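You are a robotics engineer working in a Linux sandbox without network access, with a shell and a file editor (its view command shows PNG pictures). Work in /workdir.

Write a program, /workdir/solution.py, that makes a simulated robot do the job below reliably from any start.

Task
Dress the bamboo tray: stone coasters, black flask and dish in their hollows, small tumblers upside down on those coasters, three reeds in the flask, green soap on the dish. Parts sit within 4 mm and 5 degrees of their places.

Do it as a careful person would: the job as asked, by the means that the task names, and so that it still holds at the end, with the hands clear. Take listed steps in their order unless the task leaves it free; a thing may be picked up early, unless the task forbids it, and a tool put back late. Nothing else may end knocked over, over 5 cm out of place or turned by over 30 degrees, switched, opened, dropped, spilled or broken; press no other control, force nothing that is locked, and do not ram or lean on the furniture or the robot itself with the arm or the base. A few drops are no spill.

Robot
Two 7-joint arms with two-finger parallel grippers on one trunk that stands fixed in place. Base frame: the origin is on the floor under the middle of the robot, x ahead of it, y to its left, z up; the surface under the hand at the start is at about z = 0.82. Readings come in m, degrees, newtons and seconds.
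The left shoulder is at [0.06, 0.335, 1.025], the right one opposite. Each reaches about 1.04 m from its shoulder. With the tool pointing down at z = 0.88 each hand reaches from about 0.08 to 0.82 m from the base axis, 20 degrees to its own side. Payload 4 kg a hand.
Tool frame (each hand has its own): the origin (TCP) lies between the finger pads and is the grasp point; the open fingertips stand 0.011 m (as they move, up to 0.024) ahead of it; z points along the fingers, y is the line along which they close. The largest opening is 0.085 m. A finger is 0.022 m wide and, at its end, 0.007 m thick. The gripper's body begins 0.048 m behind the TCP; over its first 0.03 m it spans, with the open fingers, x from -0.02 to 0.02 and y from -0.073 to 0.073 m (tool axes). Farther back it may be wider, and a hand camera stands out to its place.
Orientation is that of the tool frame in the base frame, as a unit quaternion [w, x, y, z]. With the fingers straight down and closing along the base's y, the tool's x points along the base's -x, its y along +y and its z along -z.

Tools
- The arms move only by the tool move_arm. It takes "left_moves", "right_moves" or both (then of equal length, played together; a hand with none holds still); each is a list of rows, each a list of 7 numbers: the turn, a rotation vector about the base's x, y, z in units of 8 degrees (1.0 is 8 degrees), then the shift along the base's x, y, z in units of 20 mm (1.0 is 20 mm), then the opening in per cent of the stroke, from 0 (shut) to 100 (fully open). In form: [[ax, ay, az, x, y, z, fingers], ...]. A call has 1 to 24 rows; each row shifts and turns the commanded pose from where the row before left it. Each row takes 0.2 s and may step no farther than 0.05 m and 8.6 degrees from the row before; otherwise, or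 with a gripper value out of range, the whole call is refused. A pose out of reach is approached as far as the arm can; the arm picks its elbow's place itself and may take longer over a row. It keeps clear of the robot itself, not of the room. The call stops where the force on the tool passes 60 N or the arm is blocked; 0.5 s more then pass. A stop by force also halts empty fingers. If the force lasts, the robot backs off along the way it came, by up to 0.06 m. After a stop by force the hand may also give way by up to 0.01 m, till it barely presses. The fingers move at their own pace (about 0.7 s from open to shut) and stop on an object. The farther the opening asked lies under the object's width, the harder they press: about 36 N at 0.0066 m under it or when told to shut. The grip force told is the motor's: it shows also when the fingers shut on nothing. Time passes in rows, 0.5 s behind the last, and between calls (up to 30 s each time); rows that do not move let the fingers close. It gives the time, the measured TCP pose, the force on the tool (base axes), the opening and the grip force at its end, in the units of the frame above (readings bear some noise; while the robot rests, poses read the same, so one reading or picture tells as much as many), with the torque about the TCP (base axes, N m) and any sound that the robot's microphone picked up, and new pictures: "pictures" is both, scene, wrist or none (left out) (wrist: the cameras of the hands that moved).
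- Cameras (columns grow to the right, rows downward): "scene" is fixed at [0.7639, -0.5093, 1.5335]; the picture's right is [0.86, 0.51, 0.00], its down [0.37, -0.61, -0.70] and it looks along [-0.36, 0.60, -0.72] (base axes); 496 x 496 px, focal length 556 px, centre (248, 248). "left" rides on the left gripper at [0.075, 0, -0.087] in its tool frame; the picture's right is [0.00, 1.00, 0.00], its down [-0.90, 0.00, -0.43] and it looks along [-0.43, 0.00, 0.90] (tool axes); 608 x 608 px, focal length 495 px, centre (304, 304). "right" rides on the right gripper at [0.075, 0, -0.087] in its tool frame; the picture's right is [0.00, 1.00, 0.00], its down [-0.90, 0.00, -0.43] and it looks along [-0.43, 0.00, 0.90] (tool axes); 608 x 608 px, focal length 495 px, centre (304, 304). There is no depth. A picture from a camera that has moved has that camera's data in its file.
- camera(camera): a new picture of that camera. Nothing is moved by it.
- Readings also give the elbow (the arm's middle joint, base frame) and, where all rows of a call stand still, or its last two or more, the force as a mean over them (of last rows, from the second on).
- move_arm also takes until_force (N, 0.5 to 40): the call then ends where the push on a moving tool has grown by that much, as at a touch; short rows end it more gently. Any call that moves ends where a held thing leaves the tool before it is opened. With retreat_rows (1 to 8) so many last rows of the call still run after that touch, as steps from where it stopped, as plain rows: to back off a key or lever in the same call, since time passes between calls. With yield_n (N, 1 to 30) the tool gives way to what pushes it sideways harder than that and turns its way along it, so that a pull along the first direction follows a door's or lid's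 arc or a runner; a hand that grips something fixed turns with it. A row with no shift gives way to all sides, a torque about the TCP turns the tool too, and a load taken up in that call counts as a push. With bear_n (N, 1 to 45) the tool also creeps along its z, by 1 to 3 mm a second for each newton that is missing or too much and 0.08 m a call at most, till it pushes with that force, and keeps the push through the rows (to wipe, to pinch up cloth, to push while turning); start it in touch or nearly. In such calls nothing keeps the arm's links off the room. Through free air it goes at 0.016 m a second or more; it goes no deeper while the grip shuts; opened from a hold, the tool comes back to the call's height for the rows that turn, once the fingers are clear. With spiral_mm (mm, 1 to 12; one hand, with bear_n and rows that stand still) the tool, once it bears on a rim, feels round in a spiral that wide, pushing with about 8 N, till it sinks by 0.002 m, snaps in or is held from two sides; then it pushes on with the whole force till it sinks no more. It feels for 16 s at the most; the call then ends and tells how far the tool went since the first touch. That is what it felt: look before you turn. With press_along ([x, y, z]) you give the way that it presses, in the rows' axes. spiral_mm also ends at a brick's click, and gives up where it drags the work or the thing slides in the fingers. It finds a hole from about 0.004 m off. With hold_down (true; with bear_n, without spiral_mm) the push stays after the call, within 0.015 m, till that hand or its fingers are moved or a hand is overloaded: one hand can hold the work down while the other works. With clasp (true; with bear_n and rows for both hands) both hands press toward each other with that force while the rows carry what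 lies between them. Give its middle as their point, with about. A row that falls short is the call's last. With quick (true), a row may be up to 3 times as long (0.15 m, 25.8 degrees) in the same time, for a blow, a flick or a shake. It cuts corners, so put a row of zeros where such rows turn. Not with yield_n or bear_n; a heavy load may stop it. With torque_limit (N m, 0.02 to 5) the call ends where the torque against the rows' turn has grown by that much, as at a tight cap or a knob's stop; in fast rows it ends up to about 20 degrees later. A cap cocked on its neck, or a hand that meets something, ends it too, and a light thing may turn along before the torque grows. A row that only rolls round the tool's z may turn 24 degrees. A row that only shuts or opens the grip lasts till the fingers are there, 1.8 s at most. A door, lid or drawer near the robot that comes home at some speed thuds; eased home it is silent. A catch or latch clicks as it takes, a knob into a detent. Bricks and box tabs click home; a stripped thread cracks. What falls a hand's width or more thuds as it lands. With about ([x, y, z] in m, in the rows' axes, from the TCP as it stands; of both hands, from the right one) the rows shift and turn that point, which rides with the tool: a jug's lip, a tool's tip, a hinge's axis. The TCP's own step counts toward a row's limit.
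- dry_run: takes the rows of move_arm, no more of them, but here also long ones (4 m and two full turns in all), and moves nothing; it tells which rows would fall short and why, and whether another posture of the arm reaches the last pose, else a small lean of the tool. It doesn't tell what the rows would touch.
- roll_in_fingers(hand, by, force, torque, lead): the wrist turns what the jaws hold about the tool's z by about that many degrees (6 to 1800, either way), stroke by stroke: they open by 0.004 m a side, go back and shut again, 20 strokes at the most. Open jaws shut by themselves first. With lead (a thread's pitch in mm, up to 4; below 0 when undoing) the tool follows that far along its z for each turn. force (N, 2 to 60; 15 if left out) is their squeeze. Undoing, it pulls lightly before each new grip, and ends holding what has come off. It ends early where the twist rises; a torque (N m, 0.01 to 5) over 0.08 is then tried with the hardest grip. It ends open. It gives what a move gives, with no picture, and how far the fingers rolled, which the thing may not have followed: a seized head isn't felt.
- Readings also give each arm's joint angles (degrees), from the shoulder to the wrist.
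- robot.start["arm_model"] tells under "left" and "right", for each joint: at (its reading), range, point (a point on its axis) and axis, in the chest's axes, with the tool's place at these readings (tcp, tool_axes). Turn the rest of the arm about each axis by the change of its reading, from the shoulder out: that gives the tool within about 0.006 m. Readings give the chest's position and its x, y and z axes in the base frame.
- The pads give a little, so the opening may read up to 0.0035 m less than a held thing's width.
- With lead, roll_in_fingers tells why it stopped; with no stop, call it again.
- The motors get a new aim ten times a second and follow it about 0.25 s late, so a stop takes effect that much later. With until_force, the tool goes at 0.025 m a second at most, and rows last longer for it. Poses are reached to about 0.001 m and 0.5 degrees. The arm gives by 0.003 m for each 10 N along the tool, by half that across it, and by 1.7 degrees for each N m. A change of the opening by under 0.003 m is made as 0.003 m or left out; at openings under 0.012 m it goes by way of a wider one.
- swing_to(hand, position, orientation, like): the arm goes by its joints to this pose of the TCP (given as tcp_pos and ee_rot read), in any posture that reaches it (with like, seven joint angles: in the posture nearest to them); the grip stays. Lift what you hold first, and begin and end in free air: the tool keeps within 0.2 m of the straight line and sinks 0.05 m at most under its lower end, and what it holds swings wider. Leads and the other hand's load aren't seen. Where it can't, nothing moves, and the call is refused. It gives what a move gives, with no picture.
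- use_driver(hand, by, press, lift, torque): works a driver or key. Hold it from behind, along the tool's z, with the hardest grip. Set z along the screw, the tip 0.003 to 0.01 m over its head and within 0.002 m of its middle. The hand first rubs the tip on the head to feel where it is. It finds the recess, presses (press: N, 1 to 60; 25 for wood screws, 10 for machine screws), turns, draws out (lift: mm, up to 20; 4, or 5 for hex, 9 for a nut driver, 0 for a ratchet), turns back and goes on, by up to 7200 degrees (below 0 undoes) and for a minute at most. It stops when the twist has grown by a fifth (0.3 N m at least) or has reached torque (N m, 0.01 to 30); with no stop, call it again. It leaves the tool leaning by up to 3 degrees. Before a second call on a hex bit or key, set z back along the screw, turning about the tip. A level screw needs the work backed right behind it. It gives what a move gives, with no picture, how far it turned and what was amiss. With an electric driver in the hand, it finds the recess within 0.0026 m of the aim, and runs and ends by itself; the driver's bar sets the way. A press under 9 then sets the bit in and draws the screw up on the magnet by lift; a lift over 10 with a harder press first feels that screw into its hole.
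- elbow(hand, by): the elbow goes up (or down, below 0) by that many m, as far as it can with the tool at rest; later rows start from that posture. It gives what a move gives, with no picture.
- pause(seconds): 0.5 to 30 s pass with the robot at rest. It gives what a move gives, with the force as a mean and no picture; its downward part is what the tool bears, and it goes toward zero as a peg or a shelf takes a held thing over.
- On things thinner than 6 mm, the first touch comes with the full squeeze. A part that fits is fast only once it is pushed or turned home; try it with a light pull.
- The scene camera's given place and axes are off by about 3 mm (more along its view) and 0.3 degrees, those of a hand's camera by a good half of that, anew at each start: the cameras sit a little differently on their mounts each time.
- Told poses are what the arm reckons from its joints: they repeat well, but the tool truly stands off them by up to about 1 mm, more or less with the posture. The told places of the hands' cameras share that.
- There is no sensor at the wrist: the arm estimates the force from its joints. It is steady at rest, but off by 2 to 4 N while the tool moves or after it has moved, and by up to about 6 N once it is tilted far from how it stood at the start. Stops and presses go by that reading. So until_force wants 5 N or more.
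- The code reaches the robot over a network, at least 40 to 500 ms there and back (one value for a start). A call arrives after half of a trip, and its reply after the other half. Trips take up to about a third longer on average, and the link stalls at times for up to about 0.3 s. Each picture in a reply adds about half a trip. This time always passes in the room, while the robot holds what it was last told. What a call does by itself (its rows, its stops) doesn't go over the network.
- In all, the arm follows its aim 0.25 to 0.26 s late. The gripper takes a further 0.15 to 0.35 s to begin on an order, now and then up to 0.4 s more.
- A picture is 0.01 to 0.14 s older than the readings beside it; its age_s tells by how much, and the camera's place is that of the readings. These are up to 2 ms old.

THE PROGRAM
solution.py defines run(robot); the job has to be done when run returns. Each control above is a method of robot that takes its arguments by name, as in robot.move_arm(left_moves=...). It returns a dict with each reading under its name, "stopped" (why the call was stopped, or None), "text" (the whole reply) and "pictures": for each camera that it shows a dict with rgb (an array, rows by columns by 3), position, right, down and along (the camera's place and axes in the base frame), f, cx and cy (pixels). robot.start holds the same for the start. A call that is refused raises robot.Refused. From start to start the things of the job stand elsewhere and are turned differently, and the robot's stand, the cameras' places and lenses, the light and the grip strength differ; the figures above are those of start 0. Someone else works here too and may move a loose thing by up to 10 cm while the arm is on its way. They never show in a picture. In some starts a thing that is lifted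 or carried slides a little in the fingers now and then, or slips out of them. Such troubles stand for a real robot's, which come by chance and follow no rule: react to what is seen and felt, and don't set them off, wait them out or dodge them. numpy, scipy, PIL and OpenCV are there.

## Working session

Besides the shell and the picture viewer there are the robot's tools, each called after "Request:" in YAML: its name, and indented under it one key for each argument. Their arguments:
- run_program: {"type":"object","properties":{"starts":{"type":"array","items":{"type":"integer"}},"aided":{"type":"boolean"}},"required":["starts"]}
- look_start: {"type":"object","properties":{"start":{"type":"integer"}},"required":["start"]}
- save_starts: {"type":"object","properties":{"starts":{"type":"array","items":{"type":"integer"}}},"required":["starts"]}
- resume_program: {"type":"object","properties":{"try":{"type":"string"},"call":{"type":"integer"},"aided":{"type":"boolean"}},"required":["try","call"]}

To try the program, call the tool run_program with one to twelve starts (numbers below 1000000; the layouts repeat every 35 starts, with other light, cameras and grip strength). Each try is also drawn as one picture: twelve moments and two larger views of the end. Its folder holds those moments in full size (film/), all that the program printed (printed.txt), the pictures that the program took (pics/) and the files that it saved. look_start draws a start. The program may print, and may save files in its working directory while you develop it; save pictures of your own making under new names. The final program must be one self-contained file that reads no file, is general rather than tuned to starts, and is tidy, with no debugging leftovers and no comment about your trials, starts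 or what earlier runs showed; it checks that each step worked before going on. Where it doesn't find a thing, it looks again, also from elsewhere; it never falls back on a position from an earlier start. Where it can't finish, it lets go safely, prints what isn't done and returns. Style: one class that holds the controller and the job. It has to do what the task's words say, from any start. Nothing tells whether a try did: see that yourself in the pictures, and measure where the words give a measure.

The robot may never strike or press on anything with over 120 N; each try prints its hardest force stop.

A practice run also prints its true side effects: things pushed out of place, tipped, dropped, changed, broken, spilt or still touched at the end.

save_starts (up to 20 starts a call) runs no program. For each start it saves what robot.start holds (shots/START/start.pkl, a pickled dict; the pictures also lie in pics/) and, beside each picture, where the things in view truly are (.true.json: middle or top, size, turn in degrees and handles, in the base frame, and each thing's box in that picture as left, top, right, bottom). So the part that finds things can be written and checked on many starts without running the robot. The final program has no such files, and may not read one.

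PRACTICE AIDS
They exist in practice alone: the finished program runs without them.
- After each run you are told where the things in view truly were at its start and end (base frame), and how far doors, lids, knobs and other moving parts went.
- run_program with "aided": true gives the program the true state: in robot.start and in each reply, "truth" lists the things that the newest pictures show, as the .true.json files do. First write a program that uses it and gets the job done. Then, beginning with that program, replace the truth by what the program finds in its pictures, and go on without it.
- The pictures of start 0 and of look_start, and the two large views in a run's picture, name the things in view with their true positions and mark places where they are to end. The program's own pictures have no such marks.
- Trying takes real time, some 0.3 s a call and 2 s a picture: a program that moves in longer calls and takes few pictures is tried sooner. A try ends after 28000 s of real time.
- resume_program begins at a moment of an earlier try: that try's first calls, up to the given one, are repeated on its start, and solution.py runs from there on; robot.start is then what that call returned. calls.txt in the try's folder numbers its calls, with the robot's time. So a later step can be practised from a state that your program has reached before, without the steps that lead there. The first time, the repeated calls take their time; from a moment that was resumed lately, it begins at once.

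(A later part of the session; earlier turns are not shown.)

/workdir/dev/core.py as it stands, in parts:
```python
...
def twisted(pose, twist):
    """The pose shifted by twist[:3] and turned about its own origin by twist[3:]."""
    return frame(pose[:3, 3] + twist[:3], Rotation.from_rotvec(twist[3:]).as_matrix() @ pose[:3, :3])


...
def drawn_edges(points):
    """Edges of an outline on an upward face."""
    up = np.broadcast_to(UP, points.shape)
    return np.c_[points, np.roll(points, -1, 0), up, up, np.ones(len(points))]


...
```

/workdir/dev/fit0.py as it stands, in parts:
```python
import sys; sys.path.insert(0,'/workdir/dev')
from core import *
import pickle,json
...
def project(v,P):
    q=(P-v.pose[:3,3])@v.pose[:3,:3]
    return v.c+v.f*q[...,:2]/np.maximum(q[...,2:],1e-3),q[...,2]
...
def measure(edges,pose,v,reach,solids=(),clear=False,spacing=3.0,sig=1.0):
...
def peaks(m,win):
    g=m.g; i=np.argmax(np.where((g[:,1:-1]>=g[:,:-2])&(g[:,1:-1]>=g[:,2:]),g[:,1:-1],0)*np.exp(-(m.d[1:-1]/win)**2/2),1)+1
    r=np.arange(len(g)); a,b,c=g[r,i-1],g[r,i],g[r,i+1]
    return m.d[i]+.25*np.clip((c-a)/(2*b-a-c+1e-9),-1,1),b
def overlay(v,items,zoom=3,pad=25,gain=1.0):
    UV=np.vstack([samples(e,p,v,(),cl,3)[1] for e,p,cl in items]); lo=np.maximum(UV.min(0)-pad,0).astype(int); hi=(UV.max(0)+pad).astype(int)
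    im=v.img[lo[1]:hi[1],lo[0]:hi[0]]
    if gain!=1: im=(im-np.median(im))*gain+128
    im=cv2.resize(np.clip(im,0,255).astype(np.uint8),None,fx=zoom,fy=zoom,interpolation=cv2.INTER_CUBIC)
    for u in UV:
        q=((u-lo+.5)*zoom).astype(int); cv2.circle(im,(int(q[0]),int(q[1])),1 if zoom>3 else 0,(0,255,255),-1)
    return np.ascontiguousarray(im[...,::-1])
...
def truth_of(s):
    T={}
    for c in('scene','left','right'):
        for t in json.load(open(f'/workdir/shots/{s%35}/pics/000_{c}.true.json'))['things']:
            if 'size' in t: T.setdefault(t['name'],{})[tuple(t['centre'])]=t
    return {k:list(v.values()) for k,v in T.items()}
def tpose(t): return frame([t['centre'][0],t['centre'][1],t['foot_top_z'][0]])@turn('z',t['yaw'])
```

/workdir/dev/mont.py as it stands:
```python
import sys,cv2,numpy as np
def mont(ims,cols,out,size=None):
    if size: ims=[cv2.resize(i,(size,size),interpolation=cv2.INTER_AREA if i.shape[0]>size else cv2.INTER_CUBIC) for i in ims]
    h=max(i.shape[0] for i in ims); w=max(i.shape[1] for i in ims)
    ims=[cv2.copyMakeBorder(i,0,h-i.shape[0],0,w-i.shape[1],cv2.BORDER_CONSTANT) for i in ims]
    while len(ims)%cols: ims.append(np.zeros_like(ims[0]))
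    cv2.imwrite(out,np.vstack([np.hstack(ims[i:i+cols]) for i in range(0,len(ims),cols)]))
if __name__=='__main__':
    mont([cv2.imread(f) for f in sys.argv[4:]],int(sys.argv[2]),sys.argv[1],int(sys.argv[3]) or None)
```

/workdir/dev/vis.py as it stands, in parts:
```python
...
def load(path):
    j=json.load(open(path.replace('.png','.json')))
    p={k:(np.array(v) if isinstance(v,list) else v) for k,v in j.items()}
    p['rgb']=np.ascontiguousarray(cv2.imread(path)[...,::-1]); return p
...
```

```bash
cd /workdir/dev && cp core.py core0.py && sed -i 's/^from core import/from core0 import/' fit0.py && cat > p1_head.py <<'E'
"""Dresses the bamboo tray with coasters, flask, dish, upturned tumblers, reeds and soap.

Things are found by fitting their edges to the pictures of the hand cameras. Grasps and
paths are chosen for reach and clearance. Every step is checked and redone if it failed.
Lengths are in metres; poses are 4 x 4 transforms, a thing's with its origin under its middle.
"""
from itertools import product
from types import SimpleNamespace as Record

import cv2
import numpy as np
from scipy import ndimage
from scipy.spatial.transform import Rotation


# ---------------------------------------------------------------- geometry

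UP = np.array([0.0, 0.0, 1.0])


def frame(position=(0, 0, 0), rotation=None):
    pose = np.eye(4)
    pose[:3, 3] = position
    if rotation is not None:
        pose[:3, :3] = rotation
    return pose


def turn(axis, degrees):
    return frame(rotation=Rotation.from_euler(axis, degrees, degrees=True).as_matrix())


def raised(pose, height):
    return frame(height * UP) @ pose


def inverse(pose):
    return np.linalg.inv(pose)


def carried(pose, points):
    """Points of a frame (or of several frames), told in the parent frame."""
    points = np.asarray(points, float)
    if points.ndim == 1:
        return pose[..., :3, :3] @ points + pose[..., :3, 3]
    return points @ np.swapaxes(pose[..., :3, :3], -1, -2) + pose[..., None, :3, 3]


def twisted(pose, twist):
    """The pose shifted by twist[:3] and turned about its own origin by twist[3:]."""
    return frame(pose[:3, 3] + twist[:3], Rotation.from_rotvec(twist[3:]).as_matrix() @ pose[:3, :3])


def twist_between(start, end):
    return np.r_[end[:3, 3] - start[:3, 3], Rotation.from_matrix(end[:3, :3] @ start[:3, :3].T).as_rotvec()]


def length(vectors):
    return np.linalg.norm(vectors, axis=-1)


def unit(vectors):
    return vectors / (length(vectors)[..., None] + 1e-12)


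def angle(first, second, about=None):
    """Degrees from one direction to another, with a sign if an axis is given."""
    normal = np.cross(first, second)
    sine = length(normal) if about is None else (normal * about).sum(-1)
    return np.degrees(np.arctan2(sine, (first * second).sum(-1)))


def ring(half_x, half_y, corner, z, x=0.0):
    """Corners of a level rectangle with rounded corners; a circle if these take it all."""
    steps = 12 if corner >= half_y else 3 if corner else 0
    angles = (np.arange(4)[:, None] + np.linspace(0, 1, steps + 1)) * np.pi / 2
    signs = np.array([[1, 1], [-1, 1], [-1, -1], [1, -1]])[:, None]
    points = signs * [half_x - corner, half_y - corner] + corner * np.stack([np.cos(angles), np.sin(angles)], -1)
    points = (points[:, :-1] if corner >= half_y else points).reshape(-1, 2)
    return np.c_[points + [x, 0], np.full(len(points), z)]


def circle(radius, z, x=0.0):
    return ring(radius, radius, radius, z, x)


def body_edges(rings, sharp, ribbed=False):
    """Edges of the body spanned by rings, as rows of start, end, two face normals and sharpness."""
    rings = np.array(rings)
    ahead = np.roll(rings, -1, 1)
    cap = np.broadcast_to(UP, (1,) + rings.shape[1:])
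    sides = unit(np.cross(ahead[:-1] - rings[:-1], rings[1:] - rings[:-1]))
    faces = np.concatenate([-cap, sides, cap])
    ones = np.ones(rings.shape[:2] + (1,))
    around = np.concatenate([rings, ahead, faces[:-1], faces[1:], ones * np.reshape(sharp, (-1, 1, 1))], -1)
    upward = np.concatenate([rings[:-1], rings[1:], sides, np.roll(sides, 1, 1), ones[1:] * ribbed], -1)
    return np.vstack([around.reshape(-1, 13), upward.reshape(-1, 13)])


def box_edges(half_x, half_y, height):
    return body_edges([ring(half_x, half_y, 0, 0), ring(half_x, half_y, 0, height)], [1, 1], True)


def disc_edges(radius, height, bevel):
    profile = [(radius - bevel, 0), (radius, bevel), (radius, height - bevel), (radius - bevel, height)]
    return body_edges([circle(*point) for point in profile], [0, 0, 0, 0])


def face_edges(outline):
    """Edges of an outline on an upward face."""
    up = np.broadcast_to(UP, outline.shape)
    return np.c_[outline, np.roll(outline, -1, 0), up, up, np.ones(len(outline))]


def shape(half_x, half_y, height, edges, tint=None, is_round=False, repeat=180):
    """A kind of thing. Its tint bounds log red/green, blue/green and brightness against the counter."""
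    return Record(half=np.array([half_x, half_y, height / 2]), height=height, edges=np.vstack(edges),
                  tint=tint, is_round=is_round, repeat=repeat)


# ---------------------------------------------------------------- the things

COUNTER = 0.82
HOLLOW_DEPTH = 0.004
COASTER_HOLLOWS, FLASK_HOLLOW, DISH_HOLLOW = (-0.126, -0.042), 0.042, 0.126
FLASK_HOLES, STAND_HOLES = (-0.017, 0.0, 0.017), (-0.032, 0.0, 0.032)
REED_FOOT = 0.006

SHAPES = {
    "tray": shape(0.17, 0.048, 0.014, [
        box_edges(0.17, 0.048, 0.014),
        *(face_edges(circle(0.0337, 0.014, x)) for x in COASTER_HOLLOWS),
        face_edges(ring(0.0287, 0.0197, 0, 0.014, FLASK_HOLLOW)),
        face_edges(ring(0.0297, 0.0397, 0, 0.014, DISH_HOLLOW))],
        tint=((0.1, 0.7), (-2.5, -0.5), (-1.2, 0.3)), repeat=360),
    "stand": shape(0.046, 0.022, 0.034, [box_edges(0.046, 0.022, 0.034)],
                   tint=((0.08, 0.5), (-0.6, -0.05), (-1.4, 0.1))),
    "coaster": shape(0.032, 0.032, 0.011, [disc_edges(0.032, 0.011, 0.0008)],
                     tint=((-0.35, 0.02), (0.0, 0.5), (-1.8, -0.1)), is_round=True),
    "flask": shape(0.027, 0.018, 0.07, [
        body_edges([ring(0.027, 0.018, 0.002, 0), ring(0.027, 0.018, 0.002, 0.0595)], [0, 0]),
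        body_edges([ring(0.025, 0.016, 0.002, 0.06), ring(0.025, 0.016, 0.002, 0.07)], [1, 1]),
        *(face_edges(circle(0.005, 0.07, x)) for x in FLASK_HOLES)],
        tint=((0.08, 0.5), (-0.6, -0.05), (-1.4, 0.2))),
    "dish": shape(0.028, 0.038, 0.015, [box_edges(0.028, 0.038, 0.015), face_edges(circle(0.0227, 0.015))],
                  tint=((0.15, 0.8), (-3.5, -0.5), (-1.0, 0.4))),
    "soap": shape(0.021, 0.021, 0.017, [disc_edges(0.021, 0.017, 0.0008)],
                  tint=((-0.7, -0.15), (-0.35, 0.15), (-0.9, 0.4)), is_round=True),
    "tumbler": shape(0.028, 0.028, 0.078, [
        body_edges([circle(0.0246, 0), circle(0.0267, 0.03), circle(0.0278, 0.06), circle(0.0278, 0.0775)],
                   [0, 0, 0, 1])], is_round=True),
    "reed": shape(0.003, 0.003, 0.17, [body_edges([circle(0.003, 0), circle(0.003, 0.17)], [0, 1])],
                  tint=((-0.05, 0.3), (-0.6, 0.0), (-1.0, 0.4)), is_round=True),
}
E
cat > t3.py <<'E'
from fit0 import *
import p1_head as H
from mont import mont
np.set_printoptions(precision=2,suppress=True,linewidth=200)
ALL=pickle.load(open('/tmp/all.pkl','rb'))
N={'coaster':'stone coaster','flask':'scent flask','dish':'small dish','soap':'soap cake','tray':'bamboo tray','stand':'reed stand'}
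ims=[]
for k,name in N.items():
    S=H.SHAPES[k]; R={}; cols=[]; E=S.edges
    grp=np.round(np.c_[E[:,2],E[:,5],np.hypot(E[:,0]-E[:,3],E[:,1]-E[:,4])>.015,np.round(np.hypot(E[:,0],E[:,1])*(k=='dish'),2)+(k=='tray')*np.round((E[:,0]+E[:,3]+.336)/2/.084-.5)*(np.abs(E[:,1])<.045)*1e-3+(k=='flask')*(np.abs(E[:,1])<.006)*1e-3]*1000,1)
    for s,V in ALL.items():
        for t in truth_of(s).get(name,[]):
            for v in V:
                T=tpose(t); uv,z=project(v,T[:3,3]+[0,0,S.height])
                if not(80<uv[0]<528 and 60<uv[1]<370): continue
                own=[(T@frame([0,0,S.height/2-(.005 if k=='flask' else 0)]),S.half-.0005-np.array([0,0,.005*(k=='flask')]),S.is_round)]
                for win in(4,3,2,1.5,1.5):
                    m=measure(E,T,v,6,own); d,g=peaks(m,win); w=np.minimum(g/15,1)*np.maximum(1-(d/max(win,2)/1.5)**2,0)**2
                    J=m.J[:,[0,1,5]]; x=np.linalg.solve(J.T@(J*w[:,None])+np.diag([1e3,1e3,1e9 if S.is_round else 1]),J.T@(w*d)); T=twisted(T,np.r_[x[:2],0,0,0,x[2]])
                # outward sign
                c=T[:3,3]; loc=carried(inverse(T),m.P); out=loc.copy(); out[:,2]=0
                if k=='tray': inner=np.abs(loc[:,1])<.045; inner&=np.abs(loc[:,0])<.165; out[inner,0]-=np.round((loc[inner,0]+.126)/.084)*.084-.126
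                if k=='flask': inner=np.abs(loc[:,1])<.006; inner&=np.abs(loc[:,0])<.023; out[inner,0]-=np.round(loc[inner,0]/.017)*.017
                e=(E[m.k,3:6]-E[m.k,:3]); nn=np.c_[e[:,1],-e[:,0],0*e[:,0]]; sg=np.sign(((nn@T[:3,:3].T)*m.gw).sum(1))
                for i in range(len(d)): R.setdefault(tuple(grp[m.k[i]]),[]).append((d[i]*sg[i]*m.z[i]/v.f*1000,w[i]))
                cnt=np.median(v.img[:380].reshape(-1,3),0)
                pts=carried(T,np.array([[a,b,S.height] for a in np.linspace(-.6,.6,5)*S.half[0] for b in np.linspace(-.6,.6,4)*S.half[1]])); u=project(v,pts)[0].astype(int).clip(0,607)
                c=np.log((np.median(v.img[u[:,1],u[:,0]],0)+4)/(cnt+4)); cols.append([c[0]-c[1],c[2]-c[1],c[1]])
                if v.tag.endswith(name.split()[-1]) and s in(2,22) and k!='stand': ims.append(cv2.resize(overlay(v,[(E,T,False)],5,12,1.5),(460,460)))
    cols=np.array(cols); print(k,'tint min',cols.min(0),'max',cols.max(0))
    for g,a in sorted(R.items()):
        a=np.array(a)
        if len(a)>60: print('   ',np.array(g),len(a),'mean mm %.2f w %.2f'%((a[:,0]*a[:,1]).sum()/a[:,1].sum(),a[:,1].mean()))
mont(ims[:8],4,'/tmp/a.png')
E
python3 t3.py
```

```text
coaster tint min [-0.27  0.01 -0.97] max [-0.04  0.15  0.18]
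    [0.8 0.8 0.  0. ] 1551 mean mm -0.25 w 0.93
    [ 0.8 10.2  0.   0. ] 113 mean mm 0.00 w 0.97
    [10.2 10.2  0.   0. ] 3153 mean mm -0.11 w 0.98
flask tint min [ 0.04 -0.34 -0.65] max [ 0.24 -0.15 -0.27]
    [   0.    0. 1000.    0.] 470 mean mm -0.27 w 0.37
    [ 0.  59.5  0.   0. ] 247 mean mm 0.00 w 0.63
    [59.5 59.5  0.   0. ] 130 mean mm -0.75 w 0.41
    [  59.5   59.5 1000.     0. ] 1644 mean mm -0.39 w 0.67
    [  60.   60. 1000.    0.] 557 mean mm 0.30 w 0.71
    [60. 70.  0.  0.] 62 mean mm 0.00 w 0.51
    [70. 70.  0.  0.] 173 mean mm 0.15 w 0.53
    [70. 70.  0.  1.] 1329 mean mm -0.22 w 0.70
    [  70.   70. 1000.    0.] 2070 mean mm 0.17 w 0.67
dish tint min [ 0.31 -2.02 -0.51] max [ 0.4  -1.24 -0.25]
    [   0.    0. 1000.   50.] 353 mean mm -0.34 w 0.72
    [15. 15.  0. 20.] 1202 mean mm 0.68 w 0.42
    [  15.   15. 1000.   50.] 2209 mean mm -0.21 w 0.92
soap tint min [-0.29 -0.18 -0.16] max [-0.21 -0.12  0.18]
    [0.8 0.8 0.  0. ] 431 mean mm -0.37 w 0.72
    [ 0.8 16.2  0.   0. ] 80 mean mm 0.00 w 0.76
    [16.2 16.2  0.   0. ] 1132 mean mm -0.36 w 0.62
tray tint min [ 0.1  -1.11 -0.51] max [ 0.31 -0.55 -0.12]
    [   0.    0. 1000.    0.] 3119 mean mm -0.71 w 0.49
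    [ 0. 14.  0.  0.] 68 mean mm 0.00 w 0.76
    [14. 14.  0.  0.] 2121 mean mm 0.14 w 0.64
    [14. 14.  0.  1.] 2612 mean mm 0.14 w 0.66
    [  14.   14. 1000.    0.] 8988 mean mm -0.12 w 0.72
    [  14.   14. 1000.    2.] 2400 mean mm 0.12 w 0.66
    [  14.   14. 1000.    3.] 3062 mean mm 0.09 w 0.71
stand tint min [-0.05 -0.35 -0.71] max [ 0.23 -0.16 -0.21]
    [   0.    0. 1000.    0.] 1100 mean mm -0.08 w 0.54
    [ 0. 34.  0.  0.] 270 mean mm 0.00 w 0.78
    [  34.   34. 1000.    0.] 4500 mean mm -0.10 w 0.58
```

View /tmp/a.png

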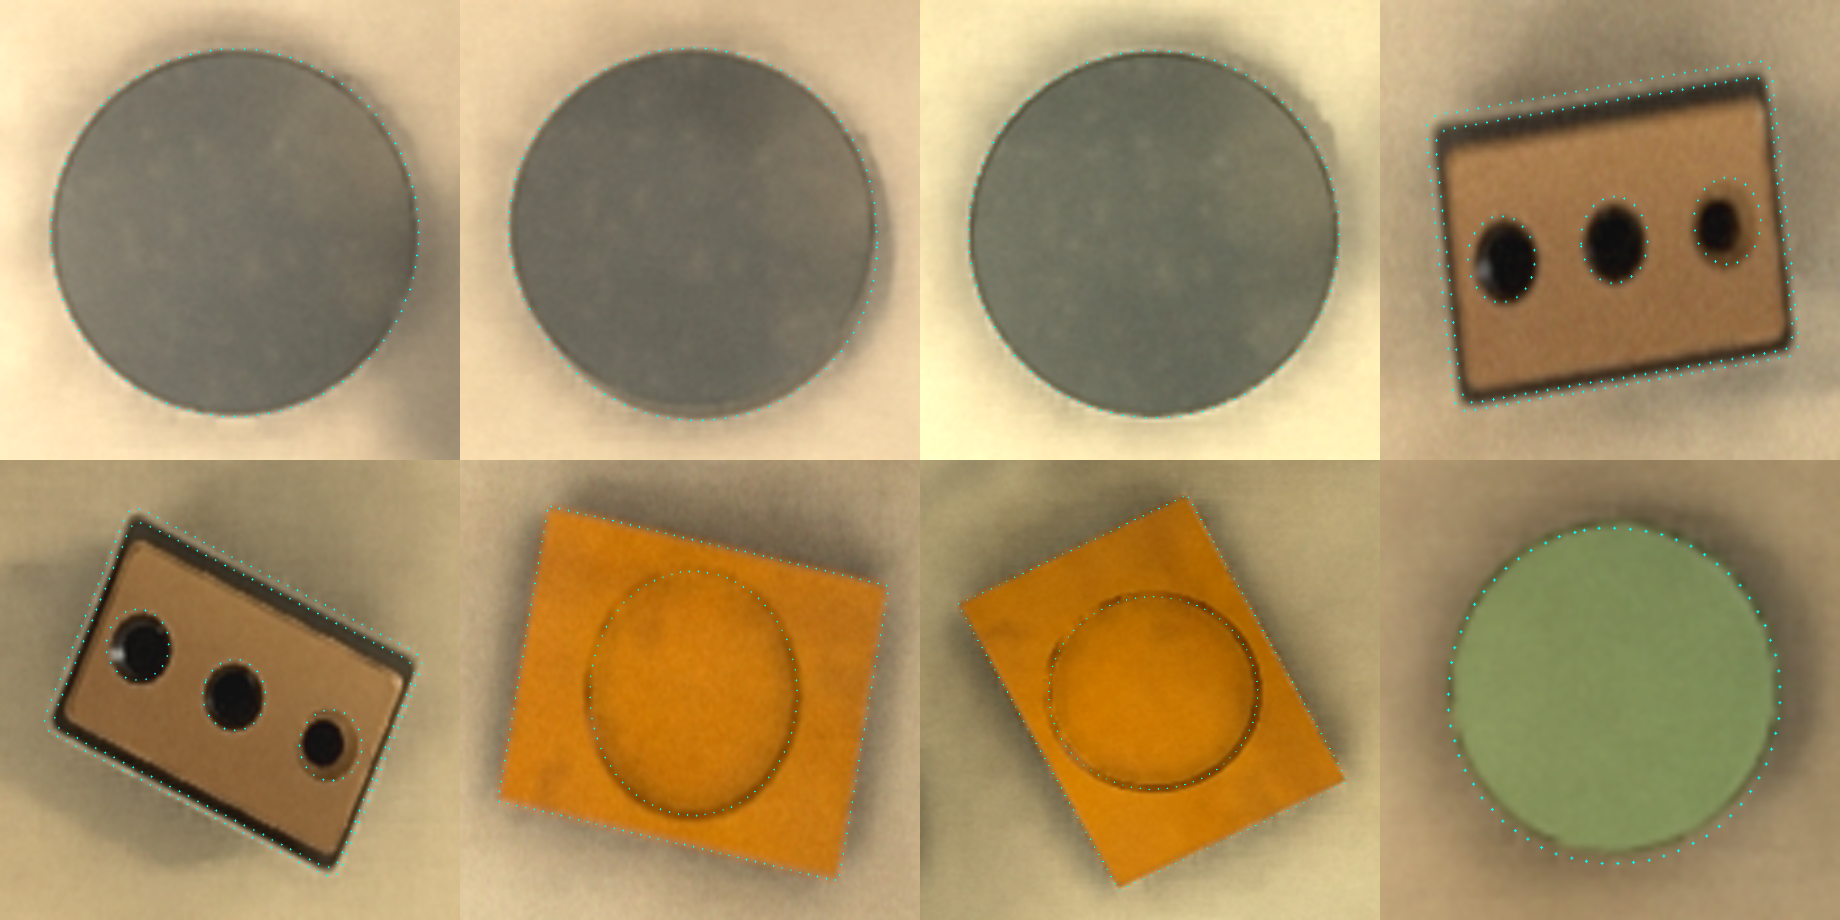

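```bash
cd /workdir; ls; ls dev; cat dev/p1_head.py
```

```text
dev
pics
runs
shots
solution.py
start0
stats.py
cal1.py
cal2.py
cal3.py
cal4.py
core.py
core0.py
e1.py
e2.py
e3.py
e4.py
e5.py
explib.py
fit0.py
kin.py
mont.py
p1_head.py
pad.npy
t1.py
t2.py
t3.py
vis.py
"""Dresses the bamboo tray with coasters, flask, dish, upturned tumblers, reeds and soap.

Things are found by fitting their edges to the pictures of the hand cameras. Grasps and
paths are chosen for reach and clearance. Every step is checked and redone if it failed.
Lengths are in metres; poses are 4 x 4 transforms, a thing's with its origin under its middle.
"""
from itertools import product
from types import SimpleNamespace as Record

import cv2
import numpy as np
from scipy import ndimage
from scipy.spatial.transform import Rotation


# ---------------------------------------------------------------- geometry

UP = np.array([0.0, 0.0, 1.0])


def frame(position=(0, 0, 0), rotation=None):
    pose = np.eye(4)
    pose[:3, 3] = position
    if rotation is not None:
        pose[:3, :3] = rotation
    return pose


def turn(axis, degrees):
    return frame(rotation=Rotation.from_euler(axis, degrees, degrees=True).as_matrix())


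def raised(pose, height):
    return frame(height * UP) @ pose


def inverse(pose):
    return np.linalg.inv(pose)


def carried(pose, points):
    """Points of a frame (or of several frames), told in the parent frame."""
    points = np.asarray(points, float)
    if points.ndim == 1:
        return pose[..., :3, :3] @ points + pose[..., :3, 3]
    return points @ np.swapaxes(pose[..., :3, :3], -1, -2) + pose[..., None, :3, 3]


def twisted(pose, twist):
    """The pose shifted by twist[:3] and turned about its own origin by twist[3:]."""
    return frame(pose[:3, 3] + twist[:3], Rotation.from_rotvec(twist[3:]).as_matrix() @ pose[:3, :3])


def twist_between(start, end):
    return np.r_[end[:3, 3] - start[:3, 3], Rotation.from_matrix(end[:3, :3] @ start[:3, :3].T).as_rotvec()]


def length(vectors):
    return np.linalg.norm(vectors, axis=-1)


def unit(vectors):
    return vectors / (length(vectors)[..., None] + 1e-12)


def angle(first, second, about=None):
    """Degrees from one direction to another, with a sign if an axis is given."""
    normal = np.cross(first, second)
    sine = length(normal) if about is None else (normal * about).sum(-1)
    return np.degrees(np.arctan2(sine, (first * second).sum(-1)))


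def ring(half_x, half_y, corner, z, x=0.0):
    """Corners of a level rectangle with rounded corners; a circle if these take it all."""
    steps = 12 if corner >= half_y else 3 if corner else 0
    angles = (np.arange(4)[:, None] + np.linspace(0, 1, steps + 1)) * np.pi / 2
    signs = np.array([[1, 1], [-1, 1], [-1, -1], [1, -1]])[:, None]
    points = signs * [half_x - corner, half_y - corner] + corner * np.stack([np.cos(angles), np.sin(angles)], -1)
    points = (points[:, :-1] if corner >= half_y else points).reshape(-1, 2)
    return np.c_[points + [x, 0], np.full(len(points), z)]


def circle(radius, z, x=0.0):
    return ring(radius, radius, radius, z, x)


def body_edges(rings, sharp, ribbed=False):
    """Edges of the body spanned by rings, as rows of start, end, two face normals and sharpness."""
    rings = np.array(rings)
    ahead = np.roll(rings, -1, 1)
    cap = np.broadcast_to(UP, (1,) + rings.shape[1:])
    sides = unit(np.cross(ahead[:-1] - rings[:-1], rings[1:] - rings[:-1]))
    faces = np.concatenate([-cap, sides, cap])
    ones = np.ones(rings.shape[:2] + (1,))
    around = np.concatenate([rings, ahead, faces[:-1], faces[1:], ones * np.reshape(sharp, (-1, 1, 1))], -1)
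    upward = np.concatenate([rings[:-1], rings[1:], sides, np.roll(sides, 1, 1), ones[1:] * ribbed], -1)
    return np.vstack([around.reshape(-1, 13), upward.reshape(-1, 13)])


def box_edges(half_x, half_y, height):
    return body_edges([ring(half_x, half_y, 0, 0), ring(half_x, half_y, 0, height)], [1, 1], True)


def disc_edges(radius, height, bevel):
    profile = [(radius - bevel, 0), (radius, bevel), (radius, height - bevel), (radius - bevel, height)]
    return body_edges([circle(*point) for point in profile], [0, 0, 0, 0])


def face_edges(outline):
    """Edges of an outline on an upward face."""
    up = np.broadcast_to(UP, outline.shape)
    return np.c_[outline, np.roll(outline, -1, 0), up, up, np.ones(len(outline))]


def shape(half_x, half_y, height, edges, tint=None, is_round=False, repeat=180):
    """A kind of thing. Its tint bounds log red/green, blue/green and brightness against the counter."""
    return Record(half=np.array([half_x, half_y, height / 2]), height=height, edges=np.vstack(edges),
                  tint=tint, is_round=is_round, repeat=repeat)


# ---------------------------------------------------------------- the things

COUNTER = 0.82
HOLLOW_DEPTH = 0.004
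COASTER_HOLLOWS, FLASK_HOLLOW, DISH_HOLLOW = (-0.126, -0.042), 0.042, 0.126
FLASK_HOLES, STAND_HOLES = (-0.017, 0.0, 0.017), (-0.032, 0.0, 0.032)
REED_FOOT = 0.006

SHAPES = {
    "tray": shape(0.17, 0.048, 0.014, [
        box_edges(0.17, 0.048, 0.014),
        *(face_edges(circle(0.0337, 0.014, x)) for x in COASTER_HOLLOWS),
        face_edges(ring(0.0287, 0.0197, 0, 0.014, FLASK_HOLLOW)),
        face_edges(ring(0.0297, 0.0397, 0, 0.014, DISH_HOLLOW))],
        tint=((0.1, 0.7), (-2.5, -0.5), (-1.2, 0.3)), repeat=360),
    "stand": shape(0.046, 0.022, 0.034, [box_edges(0.046, 0.022, 0.034)],
                   tint=((0.08, 0.5), (-0.6, -0.05), (-1.4, 0.1))),
    "coaster": shape(0.032, 0.032, 0.011, [disc_edges(0.032, 0.011, 0.0008)],
                     tint=((-0.35, 0.02), (0.0, 0.5), (-1.8, -0.1)), is_round=True),
    "flask": shape(0.027, 0.018, 0.07, [
        body_edges([ring(0.027, 0.018, 0.002, 0), ring(0.027, 0.018, 0.002, 0.0595)], [0, 0]),
        body_edges([ring(0.025, 0.016, 0.002, 0.06), ring(0.025, 0.016, 0.002, 0.07)], [1, 1]),
        *(face_edges(circle(0.005, 0.07, x)) for x in FLASK_HOLES)],
        tint=((0.08, 0.5), (-0.6, -0.05), (-1.4, 0.2))),
    "dish": shape(0.028, 0.038, 0.015, [box_edges(0.028, 0.038, 0.015), face_edges(circle(0.0227, 0.015))],
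                  tint=((0.15, 0.8), (-3.5, -0.5), (-1.0, 0.4))),
    "soap": shape(0.021, 0.021, 0.017, [disc_edges(0.021, 0.017, 0.0008)],
                  tint=((-0.7, -0.15), (-0.35, 0.15), (-0.9, 0.4)), is_round=True),
    "tumbler": shape(0.028, 0.028, 0.078, [
        body_edges([circle(0.0246, 0), circle(0.0267, 0.03), circle(0.0278, 0.06), circle(0.0278, 0.0775)],
                   [0, 0, 0, 1])], is_round=True),
    "reed": shape(0.003, 0.003, 0.17, [body_edges([circle(0.003, 0), circle(0.003, 0.17)], [0, 1])],
                  tint=((-0.05, 0.3), (-0.6, 0.0), (-1.0, 0.4)), is_round=True),
}
```

```bash
cd /workdir/dev; cat fit0.py; echo ------; cat cal3.py; echo -----; cat kin.py; echo ----; cat explib.py
```

```text
import sys; sys.path.insert(0,'/workdir/dev')
from core0 import *
import pickle,json
def box(hx,hy,z0,z1): return hull_edges([ring(hx,hy,0,z0),ring(hx,hy,0,z1)],[1,1],True)
MOUNT=frame([0.075,0,-0.087],np.array([[0,1,0],[-0.9028,0,-0.4301],[-0.4301,0,0.9028]]).T)
def quatR(q): return Rotation.from_quat([q[1],q[2],q[3],q[0]]).as_matrix()
def tip_of(w): return np.sqrt(0.0575**2-(w/2-0.0057)**2)-0.033
def finger_solids(tool,w,grow=0.0):
    t=tip_of(w); out=[]
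    for s in(1,-1):
        for c,h in(([0,s*(w/2+0.0038),t-0.019],[0.011,0.0038,0.019]),([0,s*(w/2+0.008),t-0.026],[0.008,0.005,0.02]),([0,s*(w/2+0.016),t-0.056],[0.019,0.018,0.018])):
            out.append((tool@frame(c),np.array(h)+grow,False))
    return out
def mkview(o,c,last=None,mode='tcp',mount=None):
    p=o['pictures'][c]; o=o if 'time' in o else last
    R=Rotation.from_matrix(np.c_[p['right'],p['down'],p['along']]).as_matrix()
    v=Record(rgb=p['rgb'],img=p['rgb'].astype(np.float32),f=p['f'],c=np.array([p['cx'],p['cy']])-.5,hand=c,blockers=[])
    v.pose=frame(p['position'],R)
    if c!='scene':
        v.tool=frame(o[c+'_tcp_pos'],R@MOUNT[:3,:3].T); v.width=o[c+'_gripper_width']
        if mode=='tcp': v.pose=v.tool@(MOUNT if mount is None else mount)
        v.blockers=finger_solids(v.tool,v.width,0.001)
    g=np.linalg.norm(ndimage.gaussian_filter(v.img,(1,1,0),order=(0,1,0)),axis=2)
    v.noise=float(np.median(g))
    return v
def project(v,P):
    q=(P-v.pose[:3,3])@v.pose[:3,:3]
    return v.c+v.f*q[...,:2]/np.maximum(q[...,2:],1e-3),q[...,2]
def hidden(eye,P,solids,short=0.0025):
    d=P-eye; L=np.linalg.norm(d,axis=1); d=d/L[:,None]; out=np.zeros(len(P),bool)
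    for pose,half,rnd in solids:
        e=(eye-pose[:3,3])@pose[:3,:3]; u=d@pose[:3,:3]; u=np.where(np.abs(u)<1e-9,1e-9,u)
        t1=(-half-e)/u; t2=(half-e)/u
        lo=np.minimum(t1,t2).max(1); hi=np.maximum(t1,t2).min(1)
        if rnd:
            a=(u[:,:2]**2).sum(1); b=u[:,:2]@e[:2]; disc=b*b-a*(e[:2]@e[:2]-half[0]**2); r=np.sqrt(np.maximum(disc,0))
            lo=np.maximum(lo,(-b-r)/a); hi=np.where(disc>0,np.minimum(hi,(-b+r)/a),-1)
        out|=(lo<hi)&(hi>0)&(lo<L-short)
    return out
def samples(edges,pose,v,solids=(),clear=False,spacing=3.0):
    eye=carried(inverse(pose),v.pose[:3,3]); to=eye-edges[:,:3]
    f1=(to*edges[:,6:9]).sum(1)>0; f2=(to*edges[:,9:12]).sum(1)>0
    k=np.flatnonzero((f1!=f2)|((edges[:,12]>0)&(f1|f2|clear)))
    A=carried(pose,edges[k,:3]); B=carried(pose,edges[k,3:6])
    (a,za),(b,zb)=project(v,A),project(v,B)
    ln=np.linalg.norm(b-a,axis=1)*((za>.02)&(zb>.02)); cum=np.cumsum(ln)
    s=np.arange(spacing/2,cum[-1] if len(cum) else 0,spacing); i=np.searchsorted(cum,s); t=1-(cum[i]-s)/ln[i]
    t=t*za[i]/(t*za[i]+(1-t)*zb[i])
    P=A[i]+t[:,None]*(B-A)[i]; tan=(b-a)[i]/ln[i,None]; uv,z=project(v,P)
    ok=((uv>4)&(uv<np.array(v.img.shape[1::-1])-5)).all(1)
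    ok[ok]=~hidden(v.pose[:3,3],P[ok],list(v.blockers)+list(solids))
    return P[ok],uv[ok],tan[ok],z[ok],k[i][ok]
def measure(edges,pose,v,reach,solids=(),clear=False,spacing=3.0,sig=1.0):
    P,uv,tan,z,k=samples(edges,pose,v,solids,clear,spacing)
    n=np.c_[tan[:,1],-tan[:,0]]
    gw=np.c_[v.f*n,-((uv-v.c)*n).sum(1)]/z[:,None]@v.pose[:3,:3].T
    J=np.c_[gw,np.cross(P-pose[:3,3],gw)]
    d=np.arange(-reach-3,reach+3.1,.5); prof=np.zeros((len(P),len(d),3),np.float32)
    if len(P):
      for t in(-1,0,1):
        m=((uv+t*tan)[:,None]+d[None,:,None]*n[:,None]).astype(np.float32)
        prof+=cv2.remap(v.img,m[...,0],m[...,1],cv2.INTER_LINEAR,borderMode=cv2.BORDER_REPLICATE)/3
    g=np.linalg.norm(ndimage.gaussian_filter1d(prof,2*sig,axis=1,order=1),axis=2)*2
    return Record(P=P,uv=uv,n=n,J=J,g=g[:,6:-6]/v.noise,d=d[6:-6],k=k,z=z,prof=prof[:,6:-6],gw=gw)
def peaks(m,win):
    g=m.g; i=np.argmax(np.where((g[:,1:-1]>=g[:,:-2])&(g[:,1:-1]>=g[:,2:]),g[:,1:-1],0)*np.exp(-(m.d[1:-1]/win)**2/2),1)+1
    r=np.arange(len(g)); a,b,c=g[r,i-1],g[r,i],g[r,i+1]
    return m.d[i]+.25*np.clip((c-a)/(2*b-a-c+1e-9),-1,1),b
def overlay(v,items,zoom=3,pad=25,gain=1.0):
    UV=np.vstack([samples(e,p,v,(),cl,3)[1] for e,p,cl in items]); lo=np.maximum(UV.min(0)-pad,0).astype(int); hi=(UV.max(0)+pad).astype(int)
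    im=v.img[lo[1]:hi[1],lo[0]:hi[0]]
    if gain!=1: im=(im-np.median(im))*gain+128
    im=cv2.resize(np.clip(im,0,255).astype(np.uint8),None,fx=zoom,fy=zoom,interpolation=cv2.INTER_CUBIC)
    for u in UV:
        q=((u-lo+.5)*zoom).astype(int); cv2.circle(im,(int(q[0]),int(q[1])),1 if zoom>3 else 0,(0,255,255),-1)
    return np.ascontiguousarray(im[...,::-1])
def views_of(path,pred=lambda t:True,**kw):
    L=pickle.load(open(path,'rb')); last=None; out=[]
    for tag,o in L:
        if 'time' in o: last=o
        for c in o.get('pictures',{}):
            if pred(tag): v=mkview(o,c,last,**kw); v.tag=tag; out.append(v)
    return out
PADG=np.array([.011,.00147,.00655,.0375,.005,.0006,0.00005,.011])
def calibrated(path,pred=lambda t:True):
    from cal3 import fitmount
    V=views_of(path); out=[]
    for h in('left','right'):
        W=[v for v in V if v.hand==h]
        C=[v for v in W if v.width>0.085 and v.tag!='survey'][:5]
        M=fitmount(C,PADG,rot=0.0001)[0]
        for v in W: v.pose=v.tool@M; v.blockers=finger_solids(v.tool,v.width,.001)
        out+=[v for v in W if pred(v.tag)]
    return out
def planeview(v,c,ex,ey,w,h,res,gain=1.):
    from vis import gridon
    a=(np.arange(int(w/res))+.5)*res-w/2; b=(np.arange(int(h/res))+.5)*res-h/2
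    X=np.array(c)+a[None,:,None]*np.array(ex)+b[:,None,None]*np.array(ey)
    uv=project(v,X)[0].astype(np.float32); im=cv2.remap(v.img,uv[...,0],uv[...,1],cv2.INTER_CUBIC)
    return gridon(np.clip(255*(np.clip(im*gain,0,255)/255)**.8,0,255).astype(np.uint8),w,h,res)[...,::-1]
def truth_of(s):
    T={}
    for c in('scene','left','right'):
        for t in json.load(open(f'/workdir/shots/{s%35}/pics/000_{c}.true.json'))['things']:
            if 'size' in t: T.setdefault(t['name'],{})[tuple(t['centre'])]=t
    return {k:list(v.values()) for k,v in T.items()}
def tpose(t): return frame([t['centre'][0],t['centre'][1],t['foot_top_z'][0]])@turn('z',t['yaw'])
------
from fit0 import *
from mont import mont
import glob
np.set_printoptions(precision=2,suppress=True,linewidth=200)
def pad_edges(w,p):
    hx,tin,tout,ln,r,dt,dy,hx2=p
    t=tip_of(w)+dt; rows=[]; ids=[]
    for s in(1,-1):
        y0=s*(w/2+dy); y1=y0+s*tin; y2=y0+s*tout
        a=np.radians(50); cx=hx-r+r*np.sin(a); cz=t-r+r*np.cos(a)
        segs=[([hx,y2,t-ln+.002],[hx,y2,t-r]),([hx,y1,t-ln+.001],[hx,y1,t-r]),([hx,y1+s*.0005,t-ln],[hx,y2-s*.0007,t-ln]),([cx,y0+s*.0005,cz],[cx,y2-s*.0007,cz]),
              ([hx-r,y0,t],[r-hx,y0,t]),([-hx2,y0,t-r],[-hx2,y0,t-ln+.012])]
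        for i,(A,B) in enumerate(segs):
            if s<0: A,B=B,A
            rows.append(np.r_[A,B,1,0,0,1,0,0,1]); ids.append(i)
    return np.array(rows),np.array(ids)
P0=np.array([.011,.0013,.0072,.0375,.004,0,0,.011])
def fitmount(V,p,M=None,wins=(14,10,7,5,3,2,1.5,1.2,1.2,1.2),rot=0.003):
    M=MOUNT.copy() if M is None else M
    for win in wins:
        H=np.diag([1/.002**2]*3+[1/rot**2]*3)*.5; x0=np.r_[(M-MOUNT)[:3,3],Rotation.from_matrix(M[:3,:3]@MOUNT[:3,:3].T).as_rotvec()]; b=-H@x0; out=[]
        for v in V:
            v.pose=v.tool@M; v.blockers=[]; E,ids=pad_edges(v.width,p)
            m=measure(E,v.tool,v,int(2*win)+2,spacing=2); d,s=peaks(m,win); w=np.minimum(s/10,1)*np.maximum(1-(d/max(win,1)/1.5)**2,0)**2
            Rt=v.tool[:3,:3]; J=np.c_[-m.gw@Rt,-np.cross(m.P-v.pose[:3,3],m.gw)@Rt]
            H=H+J.T@(J*w[:,None]); b=b+J.T@(w*d); out.append((ids[m.k],d,w))
        M=twisted(M,np.linalg.solve(H,b))
    return M,[np.concatenate(a) for a in zip(*out)]
def show(M): return np.r_[(M-MOUNT)[:3,3]*1000,np.degrees(Rotation.from_matrix(M[:3,:3]@MOUNT[:3,:3].T).as_rotvec())]
if __name__=='__main__':
  ims=[]
  for s in(1,2,19,22,24,31,34):
    V=views_of(f'/workdir/runs/006_start{s}/log.pkl',lambda t:t=='start' or t.startswith('hover'))
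    for h in('left','right'):
        W=[v for v in V if v.hand==h]
        M,(i,d,w)=fitmount(W,P0)
        print(s,h,len(W),show(M),'res',np.array([(d*w)[i==k].sum()/w[i==k].sum() for k in range(6)]),'w',np.array([w[i==k].mean() for k in range(6)]))
        if len(ims)<4: 
            v=W[-1]; E,_=pad_edges(v.width,P0); ims.append(overlay(v,[(E[:6],v.tool,False)],4,gain=2))
  mont(ims,4,'/tmp/a.png')
-----
import numpy as np
from scipy.spatial.transform import Rotation as Rot
def skew(a): return np.array([[0,-a[2],a[1]],[a[2],0,-a[0]],[-a[1],a[0],0]])
class Kin:
    def __init__(s,start,h):
        m=start['arm_model'][h]; C=np.array(start['chest axes']).T; c=np.array(start['chest position'])
        s.at=np.radians(m['at']); s.lim=np.radians(m['range'])
        s.pt=np.array(m['point'])@C.T+c; s.ax=np.array(m['axis'])@C.T; s.ax/=np.linalg.norm(s.ax,axis=1)[:,None]
        s.tcp=C@np.array(m['tcp'])+c; s.R=C@np.array(m['tool_axes']).T
    def fk(s,q):
        R=np.eye(3); t=np.zeros(3); P=[];A=[]
        for i in range(7):
            P.append(R@s.pt[i]+t); A.append(R@s.ax[i])
            r=Rot.from_rotvec(s.ax[i]*(q[i]-s.at[i])).as_matrix()
            t=t+R@(s.pt[i]-r@s.pt[i]); R=R@r
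        return R@s.tcp+t,R@s.R,np.array(P),np.array(A)
    def ik(s,p,R,q,it=100):
        q=np.array(q,float)
        for _ in range(it):
            x,Q,P,A=s.fk(q)
            e=np.r_[p-x,0.3*Rot.from_matrix(R@Q.T).as_rotvec()]
            J=np.vstack([np.cross(A,x-P).T,0.3*A.T])
            Ji=J.T@np.linalg.inv(J@J.T+1e-4*np.eye(6))
            dq=Ji@e+(np.eye(7)-Ji@J)@(np.array([0,0,-q[2],0,0,0,0])*0.1)
            dq*=min(1,0.3/np.abs(dq).max())
            q=np.clip(q+dq,s.lim[:,0]+.03,s.lim[:,1]-.03)
        return q,np.linalg.norm(e)
----
import numpy as np, pickle, time
from scipy.spatial.transform import Rotation as Rot
def quatR(q): return Rot.from_quat([q[1],q[2],q[3],q[0]]).as_matrix()
def Rquat(R):
    q=Rot.from_matrix(R).as_quat(); return [float(q[3]),float(q[0]),float(q[1]),float(q[2])]
def toolR(az,lean):
    """camera toward azimuth az (deg); tool z leaning by lean toward az"""
    R0=np.array([[1,0,0],[0,-1,0],[0,0,-1.]])
    return Rot.from_euler('z',az,degrees=True).as_matrix()@Rot.from_euler('y',-lean,degrees=True).as_matrix()@R0
class X:
    def __init__(s,robot):
        s.r=robot; s.last=robot.start; s.open={'left':100,'right':100}; s.log=[]
    def pose(s,h): return np.array(s.last[h+'_tcp_pos']),quatR(s.last[h+'_ee_rot'])
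    def rec(s,tag,o):
        s.last=o; s.log.append((tag,o)); return o
    def rows(s,h,p,R,op=None,step=0.04,ang=8.0,frm=None):
        p0,R0=frm or s.pose(h)
        if op is not None: s.open[h]=op
        d=np.array(p)-p0; rv=np.degrees(Rot.from_matrix(R@R0.T).as_rotvec())
        n=int(max(1,np.ceil(np.linalg.norm(d)/step),np.ceil(np.linalg.norm(rv)/ang)))
        return [list(map(float,np.r_[rv/n/8,d/n/0.02,s.open[h]]))]*n
    def go(s,h,p,R,op=None,tag='',step=0.04,ang=8.0,**kw):
        rows=s.rows(h,p,R,op,step,ang)
        for i in range(0,len(rows),24):
            o=s.rec(tag,s.r.move_arm(**{h+'_moves':rows[i:i+24]},**kw))
        q,Q=s.pose(h)
        print(tag,h,'t=%.1f'%o['time'],'err mm',np.round((q-p)*1000,1),'deg %.2f'%np.degrees(Rot.from_matrix(Q@R.T).magnitude()),'F',o[h+'_force'],'w',o[h+'_gripper_width'],o[h+'_finger_force'],'q',o[h+'_joint angles'],o['stopped'])
        return o
    def snap(s,c,tag=''):
        o=s.r.camera(camera=c); s.log.append((tag,o)); return o
    def save(s,name='log.pkl'):
        pickle.dump([('start',s.r.start)]+s.log,open(name,'wb'))
```

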